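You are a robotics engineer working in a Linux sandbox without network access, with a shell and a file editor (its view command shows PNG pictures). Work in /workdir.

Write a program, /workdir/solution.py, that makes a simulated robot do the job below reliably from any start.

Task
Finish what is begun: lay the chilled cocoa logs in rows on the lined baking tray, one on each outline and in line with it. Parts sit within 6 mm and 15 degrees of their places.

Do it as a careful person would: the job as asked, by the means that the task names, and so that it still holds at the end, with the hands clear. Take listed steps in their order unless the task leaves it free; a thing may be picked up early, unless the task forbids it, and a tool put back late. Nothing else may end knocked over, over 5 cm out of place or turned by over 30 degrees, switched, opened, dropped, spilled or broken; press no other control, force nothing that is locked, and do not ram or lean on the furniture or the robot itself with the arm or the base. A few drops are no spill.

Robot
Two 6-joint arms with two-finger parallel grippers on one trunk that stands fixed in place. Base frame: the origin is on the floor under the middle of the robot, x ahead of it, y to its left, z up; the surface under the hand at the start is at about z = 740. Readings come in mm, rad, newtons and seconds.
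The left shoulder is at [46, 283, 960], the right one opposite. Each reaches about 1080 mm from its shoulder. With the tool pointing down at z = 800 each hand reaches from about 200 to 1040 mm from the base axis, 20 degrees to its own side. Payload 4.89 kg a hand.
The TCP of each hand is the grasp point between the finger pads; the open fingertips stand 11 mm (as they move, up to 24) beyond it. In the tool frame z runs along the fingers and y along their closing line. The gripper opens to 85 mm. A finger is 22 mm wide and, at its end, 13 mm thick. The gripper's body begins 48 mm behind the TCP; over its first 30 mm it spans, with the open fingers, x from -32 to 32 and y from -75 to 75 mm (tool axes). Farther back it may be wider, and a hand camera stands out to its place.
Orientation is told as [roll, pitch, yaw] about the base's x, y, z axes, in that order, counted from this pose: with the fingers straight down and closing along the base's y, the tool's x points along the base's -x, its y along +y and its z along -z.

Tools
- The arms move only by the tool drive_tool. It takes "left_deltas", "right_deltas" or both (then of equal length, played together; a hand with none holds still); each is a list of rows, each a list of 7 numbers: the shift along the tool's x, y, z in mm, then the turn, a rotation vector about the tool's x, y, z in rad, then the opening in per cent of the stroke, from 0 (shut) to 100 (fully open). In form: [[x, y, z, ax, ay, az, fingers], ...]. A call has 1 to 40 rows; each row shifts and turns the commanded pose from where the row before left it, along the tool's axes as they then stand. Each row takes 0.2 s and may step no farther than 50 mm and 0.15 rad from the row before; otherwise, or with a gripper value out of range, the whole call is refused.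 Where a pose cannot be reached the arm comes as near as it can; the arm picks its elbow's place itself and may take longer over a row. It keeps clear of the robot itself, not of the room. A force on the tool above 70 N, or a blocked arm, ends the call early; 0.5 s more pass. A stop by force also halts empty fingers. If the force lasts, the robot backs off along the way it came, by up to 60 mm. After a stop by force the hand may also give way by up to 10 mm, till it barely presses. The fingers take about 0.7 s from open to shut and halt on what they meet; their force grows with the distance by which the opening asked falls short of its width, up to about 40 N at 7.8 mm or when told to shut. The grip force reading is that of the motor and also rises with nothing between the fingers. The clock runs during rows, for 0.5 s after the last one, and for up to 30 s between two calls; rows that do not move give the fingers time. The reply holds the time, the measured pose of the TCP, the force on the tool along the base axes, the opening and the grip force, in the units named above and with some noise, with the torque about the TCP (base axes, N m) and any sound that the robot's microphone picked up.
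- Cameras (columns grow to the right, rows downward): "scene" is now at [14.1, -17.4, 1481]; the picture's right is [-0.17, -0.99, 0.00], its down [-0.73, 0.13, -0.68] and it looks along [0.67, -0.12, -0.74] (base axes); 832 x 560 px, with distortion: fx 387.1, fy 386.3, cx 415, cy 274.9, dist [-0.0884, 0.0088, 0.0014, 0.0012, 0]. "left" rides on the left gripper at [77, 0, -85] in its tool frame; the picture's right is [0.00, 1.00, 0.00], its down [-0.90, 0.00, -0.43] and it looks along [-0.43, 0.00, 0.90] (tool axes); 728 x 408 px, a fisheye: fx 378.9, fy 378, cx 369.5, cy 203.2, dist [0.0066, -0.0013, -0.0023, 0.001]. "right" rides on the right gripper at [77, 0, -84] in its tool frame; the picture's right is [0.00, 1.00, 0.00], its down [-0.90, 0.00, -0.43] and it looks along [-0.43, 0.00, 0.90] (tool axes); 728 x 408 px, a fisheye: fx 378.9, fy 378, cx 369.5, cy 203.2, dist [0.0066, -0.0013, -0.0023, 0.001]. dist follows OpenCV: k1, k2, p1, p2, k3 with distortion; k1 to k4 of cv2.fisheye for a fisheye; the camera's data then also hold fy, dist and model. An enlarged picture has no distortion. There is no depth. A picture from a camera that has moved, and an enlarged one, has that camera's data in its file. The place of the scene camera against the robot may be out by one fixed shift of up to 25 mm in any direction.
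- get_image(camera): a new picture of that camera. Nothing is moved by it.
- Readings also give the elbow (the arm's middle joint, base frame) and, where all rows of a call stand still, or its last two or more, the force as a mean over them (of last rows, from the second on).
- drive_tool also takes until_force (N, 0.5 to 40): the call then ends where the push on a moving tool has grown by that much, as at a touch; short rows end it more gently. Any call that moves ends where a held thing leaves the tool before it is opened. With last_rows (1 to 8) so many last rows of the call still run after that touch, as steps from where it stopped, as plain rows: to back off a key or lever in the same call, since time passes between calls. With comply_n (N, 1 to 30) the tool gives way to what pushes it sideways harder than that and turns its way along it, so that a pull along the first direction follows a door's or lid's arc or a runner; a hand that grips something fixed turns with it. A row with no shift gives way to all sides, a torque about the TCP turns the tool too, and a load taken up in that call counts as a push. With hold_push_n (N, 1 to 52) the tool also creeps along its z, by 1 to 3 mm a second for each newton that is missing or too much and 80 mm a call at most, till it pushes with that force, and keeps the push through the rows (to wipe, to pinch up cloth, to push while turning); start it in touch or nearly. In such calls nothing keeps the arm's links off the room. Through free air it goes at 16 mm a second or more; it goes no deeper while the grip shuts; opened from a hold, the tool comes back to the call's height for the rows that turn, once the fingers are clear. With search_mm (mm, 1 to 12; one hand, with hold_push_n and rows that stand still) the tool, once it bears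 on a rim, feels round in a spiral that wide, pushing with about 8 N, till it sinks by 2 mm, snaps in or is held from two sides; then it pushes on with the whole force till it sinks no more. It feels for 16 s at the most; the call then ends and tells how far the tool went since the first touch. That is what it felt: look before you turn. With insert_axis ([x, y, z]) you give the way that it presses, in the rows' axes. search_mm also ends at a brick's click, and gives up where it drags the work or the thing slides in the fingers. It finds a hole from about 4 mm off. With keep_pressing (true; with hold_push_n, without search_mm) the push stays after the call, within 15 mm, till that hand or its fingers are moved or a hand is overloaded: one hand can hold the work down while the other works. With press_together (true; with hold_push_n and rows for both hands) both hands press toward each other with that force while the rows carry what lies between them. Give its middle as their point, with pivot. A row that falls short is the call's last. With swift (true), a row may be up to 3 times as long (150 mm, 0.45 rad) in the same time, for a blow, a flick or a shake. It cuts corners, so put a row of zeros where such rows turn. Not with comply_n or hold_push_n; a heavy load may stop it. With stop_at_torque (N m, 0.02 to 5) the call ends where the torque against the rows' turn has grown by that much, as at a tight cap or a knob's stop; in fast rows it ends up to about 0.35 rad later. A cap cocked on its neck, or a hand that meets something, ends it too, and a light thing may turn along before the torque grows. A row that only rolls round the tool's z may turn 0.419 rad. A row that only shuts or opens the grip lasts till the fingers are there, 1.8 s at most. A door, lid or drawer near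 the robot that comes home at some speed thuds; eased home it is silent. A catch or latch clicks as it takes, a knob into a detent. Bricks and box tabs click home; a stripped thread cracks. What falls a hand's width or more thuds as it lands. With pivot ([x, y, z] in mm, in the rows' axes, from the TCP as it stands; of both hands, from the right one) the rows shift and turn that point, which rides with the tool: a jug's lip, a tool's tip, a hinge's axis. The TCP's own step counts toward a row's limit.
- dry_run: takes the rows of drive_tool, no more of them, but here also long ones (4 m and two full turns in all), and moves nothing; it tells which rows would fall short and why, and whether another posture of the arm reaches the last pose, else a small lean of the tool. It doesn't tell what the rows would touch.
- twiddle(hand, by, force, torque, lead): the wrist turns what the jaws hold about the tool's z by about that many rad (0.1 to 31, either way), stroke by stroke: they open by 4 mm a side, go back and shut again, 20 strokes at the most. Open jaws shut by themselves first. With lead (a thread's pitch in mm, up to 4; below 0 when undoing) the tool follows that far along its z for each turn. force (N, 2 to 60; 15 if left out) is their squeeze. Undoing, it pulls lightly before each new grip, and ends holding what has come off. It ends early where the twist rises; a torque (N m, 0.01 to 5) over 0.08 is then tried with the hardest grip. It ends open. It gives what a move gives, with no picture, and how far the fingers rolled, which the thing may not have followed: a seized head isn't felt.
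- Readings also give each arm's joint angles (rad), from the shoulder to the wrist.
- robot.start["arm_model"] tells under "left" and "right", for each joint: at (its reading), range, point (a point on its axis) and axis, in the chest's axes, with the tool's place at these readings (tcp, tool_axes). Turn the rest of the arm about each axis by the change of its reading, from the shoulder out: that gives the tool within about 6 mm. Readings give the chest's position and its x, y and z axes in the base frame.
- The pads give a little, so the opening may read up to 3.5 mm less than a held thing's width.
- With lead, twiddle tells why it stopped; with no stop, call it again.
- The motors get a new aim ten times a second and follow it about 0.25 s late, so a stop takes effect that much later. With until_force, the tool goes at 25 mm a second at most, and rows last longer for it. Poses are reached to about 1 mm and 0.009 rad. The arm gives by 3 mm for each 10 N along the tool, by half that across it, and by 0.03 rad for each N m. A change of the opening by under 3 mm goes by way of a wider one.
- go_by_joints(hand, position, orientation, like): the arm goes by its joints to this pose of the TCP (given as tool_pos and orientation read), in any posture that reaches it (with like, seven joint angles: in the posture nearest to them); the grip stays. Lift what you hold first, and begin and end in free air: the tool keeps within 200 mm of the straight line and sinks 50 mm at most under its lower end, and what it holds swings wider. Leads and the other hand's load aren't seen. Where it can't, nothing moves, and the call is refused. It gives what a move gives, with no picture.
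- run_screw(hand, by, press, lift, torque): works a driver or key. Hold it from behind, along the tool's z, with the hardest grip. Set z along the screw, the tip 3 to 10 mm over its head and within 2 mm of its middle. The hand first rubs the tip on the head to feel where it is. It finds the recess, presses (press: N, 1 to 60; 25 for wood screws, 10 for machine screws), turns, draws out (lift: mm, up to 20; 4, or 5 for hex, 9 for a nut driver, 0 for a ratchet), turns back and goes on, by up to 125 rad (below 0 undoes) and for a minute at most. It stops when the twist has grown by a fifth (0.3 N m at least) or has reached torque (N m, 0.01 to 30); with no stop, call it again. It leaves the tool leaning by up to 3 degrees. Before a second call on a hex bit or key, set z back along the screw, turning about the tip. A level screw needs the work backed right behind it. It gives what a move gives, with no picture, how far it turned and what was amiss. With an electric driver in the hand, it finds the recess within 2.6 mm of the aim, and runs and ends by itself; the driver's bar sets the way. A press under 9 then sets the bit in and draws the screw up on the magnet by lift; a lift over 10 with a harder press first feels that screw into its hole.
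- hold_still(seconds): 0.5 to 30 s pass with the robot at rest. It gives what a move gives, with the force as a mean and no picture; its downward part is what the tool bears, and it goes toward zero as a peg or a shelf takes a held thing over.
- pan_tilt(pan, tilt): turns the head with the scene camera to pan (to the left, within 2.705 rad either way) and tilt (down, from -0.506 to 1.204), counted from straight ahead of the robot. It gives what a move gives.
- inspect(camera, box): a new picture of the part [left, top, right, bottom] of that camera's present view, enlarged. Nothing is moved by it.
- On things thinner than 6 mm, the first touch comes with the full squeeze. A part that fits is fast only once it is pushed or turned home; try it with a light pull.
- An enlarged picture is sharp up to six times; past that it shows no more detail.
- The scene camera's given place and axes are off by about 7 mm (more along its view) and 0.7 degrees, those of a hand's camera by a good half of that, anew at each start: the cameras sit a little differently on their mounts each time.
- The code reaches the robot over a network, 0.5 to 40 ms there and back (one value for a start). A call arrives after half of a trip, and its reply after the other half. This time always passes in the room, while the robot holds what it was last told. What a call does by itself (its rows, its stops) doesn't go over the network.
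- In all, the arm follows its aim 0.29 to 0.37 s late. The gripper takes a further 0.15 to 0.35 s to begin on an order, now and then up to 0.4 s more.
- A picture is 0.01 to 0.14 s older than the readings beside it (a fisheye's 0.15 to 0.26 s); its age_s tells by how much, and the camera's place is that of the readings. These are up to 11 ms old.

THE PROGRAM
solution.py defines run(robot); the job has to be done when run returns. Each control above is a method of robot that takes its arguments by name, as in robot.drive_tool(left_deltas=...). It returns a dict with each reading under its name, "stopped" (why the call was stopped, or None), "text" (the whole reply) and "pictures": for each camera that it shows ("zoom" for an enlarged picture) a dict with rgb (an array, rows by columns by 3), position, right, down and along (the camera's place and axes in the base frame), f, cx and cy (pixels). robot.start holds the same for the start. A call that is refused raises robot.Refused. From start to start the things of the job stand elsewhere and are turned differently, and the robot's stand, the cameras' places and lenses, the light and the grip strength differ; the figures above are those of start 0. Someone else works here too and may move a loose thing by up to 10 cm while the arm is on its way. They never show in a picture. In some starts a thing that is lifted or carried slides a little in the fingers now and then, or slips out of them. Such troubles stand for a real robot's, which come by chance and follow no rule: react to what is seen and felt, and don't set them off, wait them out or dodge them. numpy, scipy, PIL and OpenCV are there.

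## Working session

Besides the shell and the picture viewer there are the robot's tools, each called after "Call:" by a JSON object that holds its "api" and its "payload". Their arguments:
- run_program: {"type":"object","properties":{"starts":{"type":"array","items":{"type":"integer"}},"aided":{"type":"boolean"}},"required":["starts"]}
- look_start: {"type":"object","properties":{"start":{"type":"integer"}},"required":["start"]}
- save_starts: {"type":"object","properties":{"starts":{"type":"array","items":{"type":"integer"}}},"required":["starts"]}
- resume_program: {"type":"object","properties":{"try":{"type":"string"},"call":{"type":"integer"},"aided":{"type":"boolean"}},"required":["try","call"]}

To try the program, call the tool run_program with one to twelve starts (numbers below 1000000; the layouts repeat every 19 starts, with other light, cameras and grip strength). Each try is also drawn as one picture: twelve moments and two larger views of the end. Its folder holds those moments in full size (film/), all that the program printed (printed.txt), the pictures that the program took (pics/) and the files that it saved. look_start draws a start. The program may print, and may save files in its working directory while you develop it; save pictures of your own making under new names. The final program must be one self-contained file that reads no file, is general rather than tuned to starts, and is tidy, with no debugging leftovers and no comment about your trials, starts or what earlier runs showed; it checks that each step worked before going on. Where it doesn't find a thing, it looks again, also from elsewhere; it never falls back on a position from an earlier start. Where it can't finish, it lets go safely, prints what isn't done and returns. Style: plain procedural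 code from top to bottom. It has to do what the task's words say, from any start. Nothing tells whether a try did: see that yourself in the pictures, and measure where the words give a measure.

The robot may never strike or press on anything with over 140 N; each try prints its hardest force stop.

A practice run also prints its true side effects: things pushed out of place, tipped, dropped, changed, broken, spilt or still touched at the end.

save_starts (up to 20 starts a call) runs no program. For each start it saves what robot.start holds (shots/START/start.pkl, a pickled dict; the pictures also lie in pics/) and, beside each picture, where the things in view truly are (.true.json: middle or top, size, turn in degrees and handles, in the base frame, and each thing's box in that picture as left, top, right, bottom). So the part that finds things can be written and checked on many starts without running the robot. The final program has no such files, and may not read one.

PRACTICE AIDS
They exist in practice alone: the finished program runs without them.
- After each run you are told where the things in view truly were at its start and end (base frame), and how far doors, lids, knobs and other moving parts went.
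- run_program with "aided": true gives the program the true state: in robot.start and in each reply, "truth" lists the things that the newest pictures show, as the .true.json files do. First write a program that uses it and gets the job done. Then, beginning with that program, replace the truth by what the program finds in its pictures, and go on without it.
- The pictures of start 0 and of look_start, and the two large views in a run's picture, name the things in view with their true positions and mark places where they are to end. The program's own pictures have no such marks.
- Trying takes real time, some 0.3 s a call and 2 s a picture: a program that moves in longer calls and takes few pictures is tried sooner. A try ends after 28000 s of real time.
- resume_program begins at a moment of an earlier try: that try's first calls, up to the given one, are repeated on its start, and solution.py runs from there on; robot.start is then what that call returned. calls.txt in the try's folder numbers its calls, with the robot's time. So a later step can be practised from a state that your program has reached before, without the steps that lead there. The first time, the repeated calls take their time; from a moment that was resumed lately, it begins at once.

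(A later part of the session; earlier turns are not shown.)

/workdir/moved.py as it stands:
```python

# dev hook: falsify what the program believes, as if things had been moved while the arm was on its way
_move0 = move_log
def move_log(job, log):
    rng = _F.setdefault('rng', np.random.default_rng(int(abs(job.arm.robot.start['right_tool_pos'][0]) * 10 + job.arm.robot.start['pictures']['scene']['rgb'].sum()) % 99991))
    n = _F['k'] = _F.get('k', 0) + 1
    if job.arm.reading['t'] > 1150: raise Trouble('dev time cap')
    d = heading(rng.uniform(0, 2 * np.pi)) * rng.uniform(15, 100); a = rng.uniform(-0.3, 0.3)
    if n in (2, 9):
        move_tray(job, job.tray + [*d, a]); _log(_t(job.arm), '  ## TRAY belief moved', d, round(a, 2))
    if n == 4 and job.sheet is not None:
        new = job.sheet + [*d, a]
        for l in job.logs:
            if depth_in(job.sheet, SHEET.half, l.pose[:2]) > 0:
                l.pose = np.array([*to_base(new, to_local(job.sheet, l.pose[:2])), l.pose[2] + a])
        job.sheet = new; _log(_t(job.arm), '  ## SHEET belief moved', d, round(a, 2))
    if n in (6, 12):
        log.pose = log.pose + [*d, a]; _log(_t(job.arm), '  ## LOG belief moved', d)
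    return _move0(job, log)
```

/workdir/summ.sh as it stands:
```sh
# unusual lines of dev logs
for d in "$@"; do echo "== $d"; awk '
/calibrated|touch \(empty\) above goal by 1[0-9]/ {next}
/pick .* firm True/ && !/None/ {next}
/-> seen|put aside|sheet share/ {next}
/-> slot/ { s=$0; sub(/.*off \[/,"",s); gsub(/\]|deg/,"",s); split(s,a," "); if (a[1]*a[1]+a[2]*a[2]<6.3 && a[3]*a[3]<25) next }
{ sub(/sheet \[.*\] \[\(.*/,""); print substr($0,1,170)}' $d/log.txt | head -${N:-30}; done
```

Call:
{"api": "run_program", "payload": {"starts": [47,48,49,51,52,55]}}

```text
start 47: the program ran to its end; ended at 554 s after 401 calls; force stops 0; side effects: none; picture: runs/017_start47/film.png
truly, at the start (base frame, mm): chilled cocoa log middle [564.0, 229.0, 751.0], turned -45.0 degrees; chilled cocoa log middle [590.0, 204.0, 751.0], turned -45.0 degrees; chilled cocoa log middle [615.0, 178.0, 751.0], turned -45.0 degrees; chilled cocoa log middle [641.0, 153.0, 751.0], turned -45.0 degrees; chilled cocoa log middle [666.0, 127.0, 751.0], turned -45.0 degrees; chilled cocoa log middle [692.0, 102.0, 751.0], turned -45.0 degrees; chilled cocoa log middle [717.0, 76.0, 751.0], turned -45.0 degrees; chilled cocoa log middle [528.0, 192.0, 751.0], turned -45.0 degrees; chilled cocoa log middle [553.0, 167.0, 751.0], turned -45.0 degrees; chilled cocoa log middle [578.0, 141.0, 751.0], turned -45.0 degrees; chilled cocoa log middle [604.0, 116.0, 751.0], turned -45.0 degrees; chilled cocoa log middle [629.0, 91.0, 751.0], turned -45.0 degrees; chilled cocoa log middle [655.0, 65.0, 751.0], turned -45.0 degrees; chilled cocoa log middle [680.0, 40.0, 751.0], turned -45.0 degrees; chilled cocoa log middle [491.0, 156.0, 751.0], turned -45.0 degrees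; chilled cocoa log middle [516.0, 130.0, 751.0], turned -45.0 degrees
truly, at the end (base frame, mm): chilled cocoa log middle [564.0, 229.0, 751.0], turned -45.0 degrees; chilled cocoa log middle [590.0, 204.0, 751.0], turned -45.0 degrees; chilled cocoa log middle [615.0, 178.0, 751.0], turned -45.0 degrees; chilled cocoa log middle [641.0, 153.0, 751.0], turned -45.0 degrees; chilled cocoa log middle [666.0, 127.0, 751.0], turned -45.0 degrees; chilled cocoa log middle [692.0, 102.0, 751.0], turned -45.0 degrees; chilled cocoa log middle [717.0, 76.0, 751.0], turned -45.0 degrees; chilled cocoa log middle [528.0, 192.0, 751.0], turned -45.0 degrees; chilled cocoa log middle [553.0, 167.0, 751.0], turned -45.0 degrees; chilled cocoa log middle [578.0, 141.0, 751.0], turned -45.0 degrees; chilled cocoa log middle [604.0, 116.0, 751.0], turned -45.0 degrees; chilled cocoa log middle [629.0, 91.0, 751.0], turned -45.0 degrees; chilled cocoa log middle [655.0, 65.0, 751.0], turned -45.0 degrees; chilled cocoa log middle [680.0, 40.0, 751.0], turned -45.0 degrees; chilled cocoa log middle [491.0, 156.0, 751.0], turned -45.0 degrees; chilled cocoa log middle [516.0, 130.0, 751.0], turned -45.0 degrees
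Done: every outline has its log.

start 48: the program ran to its end; ended at 985 s after 687 calls; force stops 0; side effects: none; picture: runs/017_start48/film.png
truly, at the start (base frame, mm): chilled cocoa log middle [461.0, 163.0, 751.0], turned -90.0 degrees; chilled cocoa log middle [461.0, 127.0, 751.0], turned -90.0 degrees; chilled cocoa log middle [461.0, 91.0, 751.0], turned -90.0 degrees; chilled cocoa log middle [461.0, 55.0, 751.0], turned -90.0 degrees; chilled cocoa log middle [461.0, 19.0, 751.0], turned -90.0 degrees; chilled cocoa log middle [461.0, -17.0, 751.0], turned -90.0 degrees; chilled cocoa log middle [461.0, -53.0, 751.0], turned -90.0 degrees; chilled cocoa log middle [409.0, 163.0, 751.0], turned -90.0 degrees; chilled cocoa log middle [409.0, 127.0, 751.0], turned -90.0 degrees; chilled cocoa log middle [409.0, 91.0, 751.0], turned -90.0 degrees; chilled cocoa log middle [409.0, 55.0, 751.0], turned -90.0 degrees; chilled cocoa log middle [409.0, 19.0, 751.0], turned -90.0 degrees; chilled cocoa log middle [409.0, -17.0, 751.0], turned -90.0 degrees; chilled cocoa log middle [409.0, -53.0, 751.0], turned -90.0 degrees; chilled cocoa log middle [357.0, 163.0, 751.0], turned -90.0 degrees; chilled cocoa log middle [357.0, 127.0, 751.0], turned -90.0 degrees
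truly, at the end (base frame, mm): chilled cocoa log middle [461.0, 163.0, 751.0], turned -90.0 degrees; chilled cocoa log middle [461.0, 127.0, 751.0], turned -90.0 degrees; chilled cocoa log middle [461.0, 91.0, 751.0], turned -90.0 degrees; chilled cocoa log middle [461.0, 55.0, 751.0], turned -90.0 degrees; chilled cocoa log middle [461.0, 19.0, 751.0], turned -90.0 degrees; chilled cocoa log middle [461.0, -17.0, 751.0], turned -90.0 degrees; chilled cocoa log middle [461.0, -53.0, 751.0], turned -90.0 degrees; chilled cocoa log middle [409.0, 163.0, 751.0], turned -90.0 degrees; chilled cocoa log middle [409.0, 127.0, 751.0], turned -90.0 degrees; chilled cocoa log middle [409.0, 91.0, 751.0], turned -90.0 degrees; chilled cocoa log middle [409.0, 55.0, 751.0], turned -90.0 degrees; chilled cocoa log middle [409.0, 19.0, 751.0], turned -90.0 degrees; chilled cocoa log middle [409.0, -17.0, 751.0], turned -90.0 degrees; chilled cocoa log middle [409.0, -53.0, 751.0], turned -90.0 degrees; chilled cocoa log middle [357.0, 163.0, 751.0], turned -90.0 degrees; chilled cocoa log middle [357.0, 127.0, 751.0], turned -90.0 degrees
Done: every outline has its log.

start 49: the program ran to its end; ended at 718 s after 515 calls; force stops 0; side effects: none; picture: runs/017_start49/film.png
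truly, at the start (base frame, mm): chilled cocoa log middle [564.0, 158.0, 751.0], turned -45.0 degrees; chilled cocoa log middle [590.0, 133.0, 751.0], turned -45.0 degrees; chilled cocoa log middle [615.0, 107.0, 751.0], turned -45.0 degrees; chilled cocoa log middle [641.0, 82.0, 751.0], turned -45.0 degrees; chilled cocoa log middle [666.0, 57.0, 751.0], turned -45.0 degrees; chilled cocoa log middle [692.0, 31.0, 751.0], turned -45.0 degrees; chilled cocoa log middle [717.0, 6.0, 751.0], turned -45.0 degrees; chilled cocoa log middle [528.0, 122.0, 751.0], turned -45.0 degrees; chilled cocoa log middle [553.0, 96.0, 751.0], turned -45.0 degrees; chilled cocoa log middle [578.0, 71.0, 751.0], turned -45.0 degrees; chilled cocoa log middle [604.0, 45.0, 751.0], turned -45.0 degrees; chilled cocoa log middle [629.0, 20.0, 751.0], turned -45.0 degrees; chilled cocoa log middle [655.0, -6.0, 751.0], turned -45.0 degrees; chilled cocoa log middle [680.0, -31.0, 751.0], turned -45.0 degrees; chilled cocoa log middle [491.0, 85.0, 751.0], turned -45.0 degrees; chilled cocoa log middle [516.0, 59.0, 751.0], turned -45.0 degrees
truly, at the end (base frame, mm): chilled cocoa log middle [564.0, 158.0, 751.0], turned -45.0 degrees; chilled cocoa log middle [590.0, 133.0, 751.0], turned -45.0 degrees; chilled cocoa log middle [615.0, 107.0, 751.0], turned -45.0 degrees; chilled cocoa log middle [641.0, 82.0, 751.0], turned -45.0 degrees; chilled cocoa log middle [666.0, 57.0, 751.0], turned -45.0 degrees; chilled cocoa log middle [692.0, 31.0, 751.0], turned -45.0 degrees; chilled cocoa log middle [717.0, 6.0, 751.0], turned -45.0 degrees; chilled cocoa log middle [528.0, 122.0, 751.0], turned -45.0 degrees; chilled cocoa log middle [553.0, 96.0, 751.0], turned -45.0 degrees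; chilled cocoa log middle [578.0, 71.0, 751.0], turned -45.0 degrees; chilled cocoa log middle [604.0, 45.0, 751.0], turned -45.0 degrees; chilled cocoa log middle [629.0, 20.0, 751.0], turned -45.0 degrees; chilled cocoa log middle [655.0, -6.0, 751.0], turned -45.0 degrees; chilled cocoa log middle [680.0, -31.0, 751.0], turned -45.0 degrees; chilled cocoa log middle [491.0, 85.0, 751.0], turned -45.0 degrees; chilled cocoa log middle [516.0, 59.0, 751.0], turned -45.0 degrees
Done: every outline has its log.

start 51: the program ran to its end; ended at 511 s after 350 calls; force stops 0; side effects: none; picture: runs/017_start51/film.png
truly, at the start (base frame, mm): chilled cocoa log middle [529.0, 52.0, 751.0], turned -45.0 degrees; chilled cocoa log middle [554.0, 27.0, 751.0], turned -45.0 degrees; chilled cocoa log middle [580.0, 1.0, 751.0], turned -45.0 degrees; chilled cocoa log middle [605.0, -24.0, 751.0], turned -45.0 degrees; chilled cocoa log middle [631.0, -50.0, 751.0], turned -45.0 degrees; chilled cocoa log middle [656.0, -75.0, 751.0], turned -45.0 degrees; chilled cocoa log middle [682.0, -100.0, 751.0], turned -45.0 degrees; chilled cocoa log middle [492.0, 16.0, 751.0], turned -45.0 degrees; chilled cocoa log middle [518.0, -10.0, 751.0], turned -45.0 degrees; chilled cocoa log middle [543.0, -35.0, 751.0], turned -45.0 degrees; chilled cocoa log middle [569.0, -61.0, 751.0], turned -45.0 degrees; chilled cocoa log middle [594.0, -86.0, 751.0], turned -45.0 degrees; chilled cocoa log middle [619.0, -112.0, 751.0], turned -45.0 degrees; chilled cocoa log middle [645.0, -137.0, 751.0], turned -45.0 degrees; chilled cocoa log middle [455.0, -21.0, 751.0], turned -45.0 degrees; chilled cocoa log middle [481.0, -47.0, 751.0], turned -45.0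 degrees
truly, at the end (base frame, mm): chilled cocoa log middle [529.0, 52.0, 751.0], turned -45.0 degrees; chilled cocoa log middle [554.0, 27.0, 751.0], turned -45.0 degrees; chilled cocoa log middle [580.0, 1.0, 751.0], turned -45.0 degrees; chilled cocoa log middle [605.0, -24.0, 751.0], turned -45.0 degrees; chilled cocoa log middle [631.0, -49.0, 751.0], turned -45.0 degrees; chilled cocoa log middle [656.0, -75.0, 751.0], turned -45.0 degrees; chilled cocoa log middle [682.0, -100.0, 751.0], turned -45.0 degrees; chilled cocoa log middle [492.0, 16.0, 751.0], turned -45.0 degrees; chilled cocoa log middle [518.0, -10.0, 751.0], turned -45.0 degrees; chilled cocoa log middle [543.0, -35.0, 751.0], turned -45.0 degrees; chilled cocoa log middle [569.0, -61.0, 751.0], turned -45.0 degrees; chilled cocoa log middle [594.0, -86.0, 751.0], turned -45.0 degrees; chilled cocoa log middle [619.0, -112.0, 751.0], turned -45.0 degrees; chilled cocoa log middle [645.0, -137.0, 751.0], turned -45.0 degrees; chilled cocoa log middle [455.0, -21.0, 751.0], turned -45.0 degrees; chilled cocoa log middle [481.0, -47.0, 751.0], turned -45.0 degrees
Done: every outline has its log.

start 52: the program ran to its end; ended at 580 s after 394 calls; force stops 0; side effects: none; picture: runs/017_start52/film.png
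truly, at the start (base frame, mm): chilled cocoa log middle [458.0, 194.0, 751.0], turned -45.0 degrees; chilled cocoa log middle [484.0, 168.0, 751.0], turned -45.0 degrees; chilled cocoa log middle [509.0, 143.0, 751.0], turned -45.0 degrees; chilled cocoa log middle [535.0, 117.0, 751.0], turned -45.0 degrees; chilled cocoa log middle [560.0, 92.0, 751.0], turned -45.0 degrees; chilled cocoa log middle [585.0, 66.0, 751.0], turned -45.0 degrees; chilled cocoa log middle [611.0, 41.0, 751.0], turned -45.0 degrees; chilled cocoa log middle [421.0, 157.0, 751.0], turned -45.0 degrees; chilled cocoa log middle [447.0, 132.0, 751.0], turned -45.0 degrees; chilled cocoa log middle [472.0, 106.0, 751.0], turned -45.0 degrees; chilled cocoa log middle [498.0, 81.0, 751.0], turned -45.0 degrees; chilled cocoa log middle [523.0, 55.0, 751.0], turned -45.0 degrees; chilled cocoa log middle [549.0, 30.0, 751.0], turned -45.0 degrees; chilled cocoa log middle [574.0, 4.0, 751.0], turned -45.0 degrees; chilled cocoa log middle [385.0, 120.0, 751.0], turned -45.0 degrees; chilled cocoa log middle [410.0, 95.0, 751.0], turned -45.0 degrees
truly, at the end (base frame, mm): chilled cocoa log middle [458.0, 194.0, 751.0], turned -45.0 degrees; chilled cocoa log middle [484.0, 168.0, 751.0], turned -45.0 degrees; chilled cocoa log middle [509.0, 143.0, 751.0], turned -45.0 degrees; chilled cocoa log middle [535.0, 117.0, 751.0], turned -45.0 degrees; chilled cocoa log middle [560.0, 92.0, 751.0], turned -45.0 degrees; chilled cocoa log middle [586.0, 66.0, 751.0], turned -45.0 degrees; chilled cocoa log middle [611.0, 41.0, 751.0], turned -45.0 degrees; chilled cocoa log middle [421.0, 157.0, 751.0], turned -45.0 degrees; chilled cocoa log middle [447.0, 132.0, 751.0], turned -45.0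 degrees; chilled cocoa log middle [472.0, 106.0, 751.0], turned -45.0 degrees; chilled cocoa log middle [498.0, 81.0, 751.0], turned -45.0 degrees; chilled cocoa log middle [523.0, 55.0, 751.0], turned -45.0 degrees; chilled cocoa log middle [549.0, 30.0, 751.0], turned -45.0 degrees; chilled cocoa log middle [574.0, 4.0, 751.0], turned -45.0 degrees; chilled cocoa log middle [385.0, 120.0, 751.0], turned -45.0 degrees; chilled cocoa log middle [410.0, 95.0, 751.0], turned -45.0 degrees
Done: every outline has its log.

start 55: the program ran to its end; ended at 143 s after 81 calls; force stops 0; side effects: none; picture: runs/017_start55/film.png
truly, at the start (base frame, mm): chilled cocoa log middle [458.0, 194.0, 751.0], turned -45.0 degrees; chilled cocoa log middle [484.0, 168.0, 751.0], turned -45.0 degrees; chilled cocoa log middle [509.0, 143.0, 751.0], turned -45.0 degrees; chilled cocoa log middle [535.0, 117.0, 751.0], turned -45.0 degrees; chilled cocoa log middle [560.0, 92.0, 751.0], turned -45.0 degrees; chilled cocoa log middle [585.0, 66.0, 751.0], turned -45.0 degrees; chilled cocoa log middle [611.0, 41.0, 751.0], turned -45.0 degrees; chilled cocoa log middle [421.0, 157.0, 751.0], turned -45.0 degrees; chilled cocoa log middle [447.0, 132.0, 751.0], turned -45.0 degrees; chilled cocoa log middle [472.0, 106.0, 751.0], turned -45.0 degrees; chilled cocoa log middle [498.0, 81.0, 751.0], turned -45.0 degrees; chilled cocoa log middle [523.0, 55.0, 751.0], turned -45.0 degrees; chilled cocoa log middle [549.0, 30.0, 751.0], turned -45.0 degrees; chilled cocoa log middle [574.0, 4.0, 751.0], turned -45.0 degrees; chilled cocoa log middle [385.0, 120.0, 751.0], turned -45.0 degrees; chilled cocoa log middle [410.0, 95.0, 751.0], turned -45.0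 degrees
truly, at the end (base frame, mm): chilled cocoa log middle [458.0, 194.0, 751.0], turned -45.0 degrees; chilled cocoa log middle [484.0, 168.0, 751.0], turned -45.0 degrees; chilled cocoa log middle [509.0, 143.0, 751.0], turned -45.0 degrees; chilled cocoa log middle [535.0, 117.0, 751.0], turned -45.0 degrees; chilled cocoa log middle [560.0, 92.0, 751.0], turned -45.0 degrees; chilled cocoa log middle [586.0, 67.0, 751.0], turned -45.0 degrees; chilled cocoa log middle [611.0, 41.0, 751.0], turned -45.0 degrees; chilled cocoa log middle [422.0, 157.0, 751.0], turned -45.0 degrees; chilled cocoa log middle [447.0, 132.0, 751.0], turned -45.0 degrees; chilled cocoa log middle [472.0, 106.0, 751.0], turned -45.0 degrees; chilled cocoa log middle [498.0, 81.0, 751.0], turned -45.0 degrees; chilled cocoa log middle [523.0, 55.0, 751.0], turned -45.0 degrees; chilled cocoa log middle [549.0, 30.0, 751.0], turned -45.0 degrees; chilled cocoa log middle [574.0, 4.0, 751.0], turned -45.0 degrees; chilled cocoa log middle [385.0, 120.0, 751.0], turned -45.0 degrees; chilled cocoa log middle [410.0, 95.0, 751.0], turned -45.0 degrees
Not done: there was no free place to put a log down.
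Outlines without a log (row, place): [(3, 4), (3, 5), (3, 6), (3, 7), (4, 1), (4, 2), (4, 3), (4, 4), (4, 5), (4, 6), (4, 7)]
```

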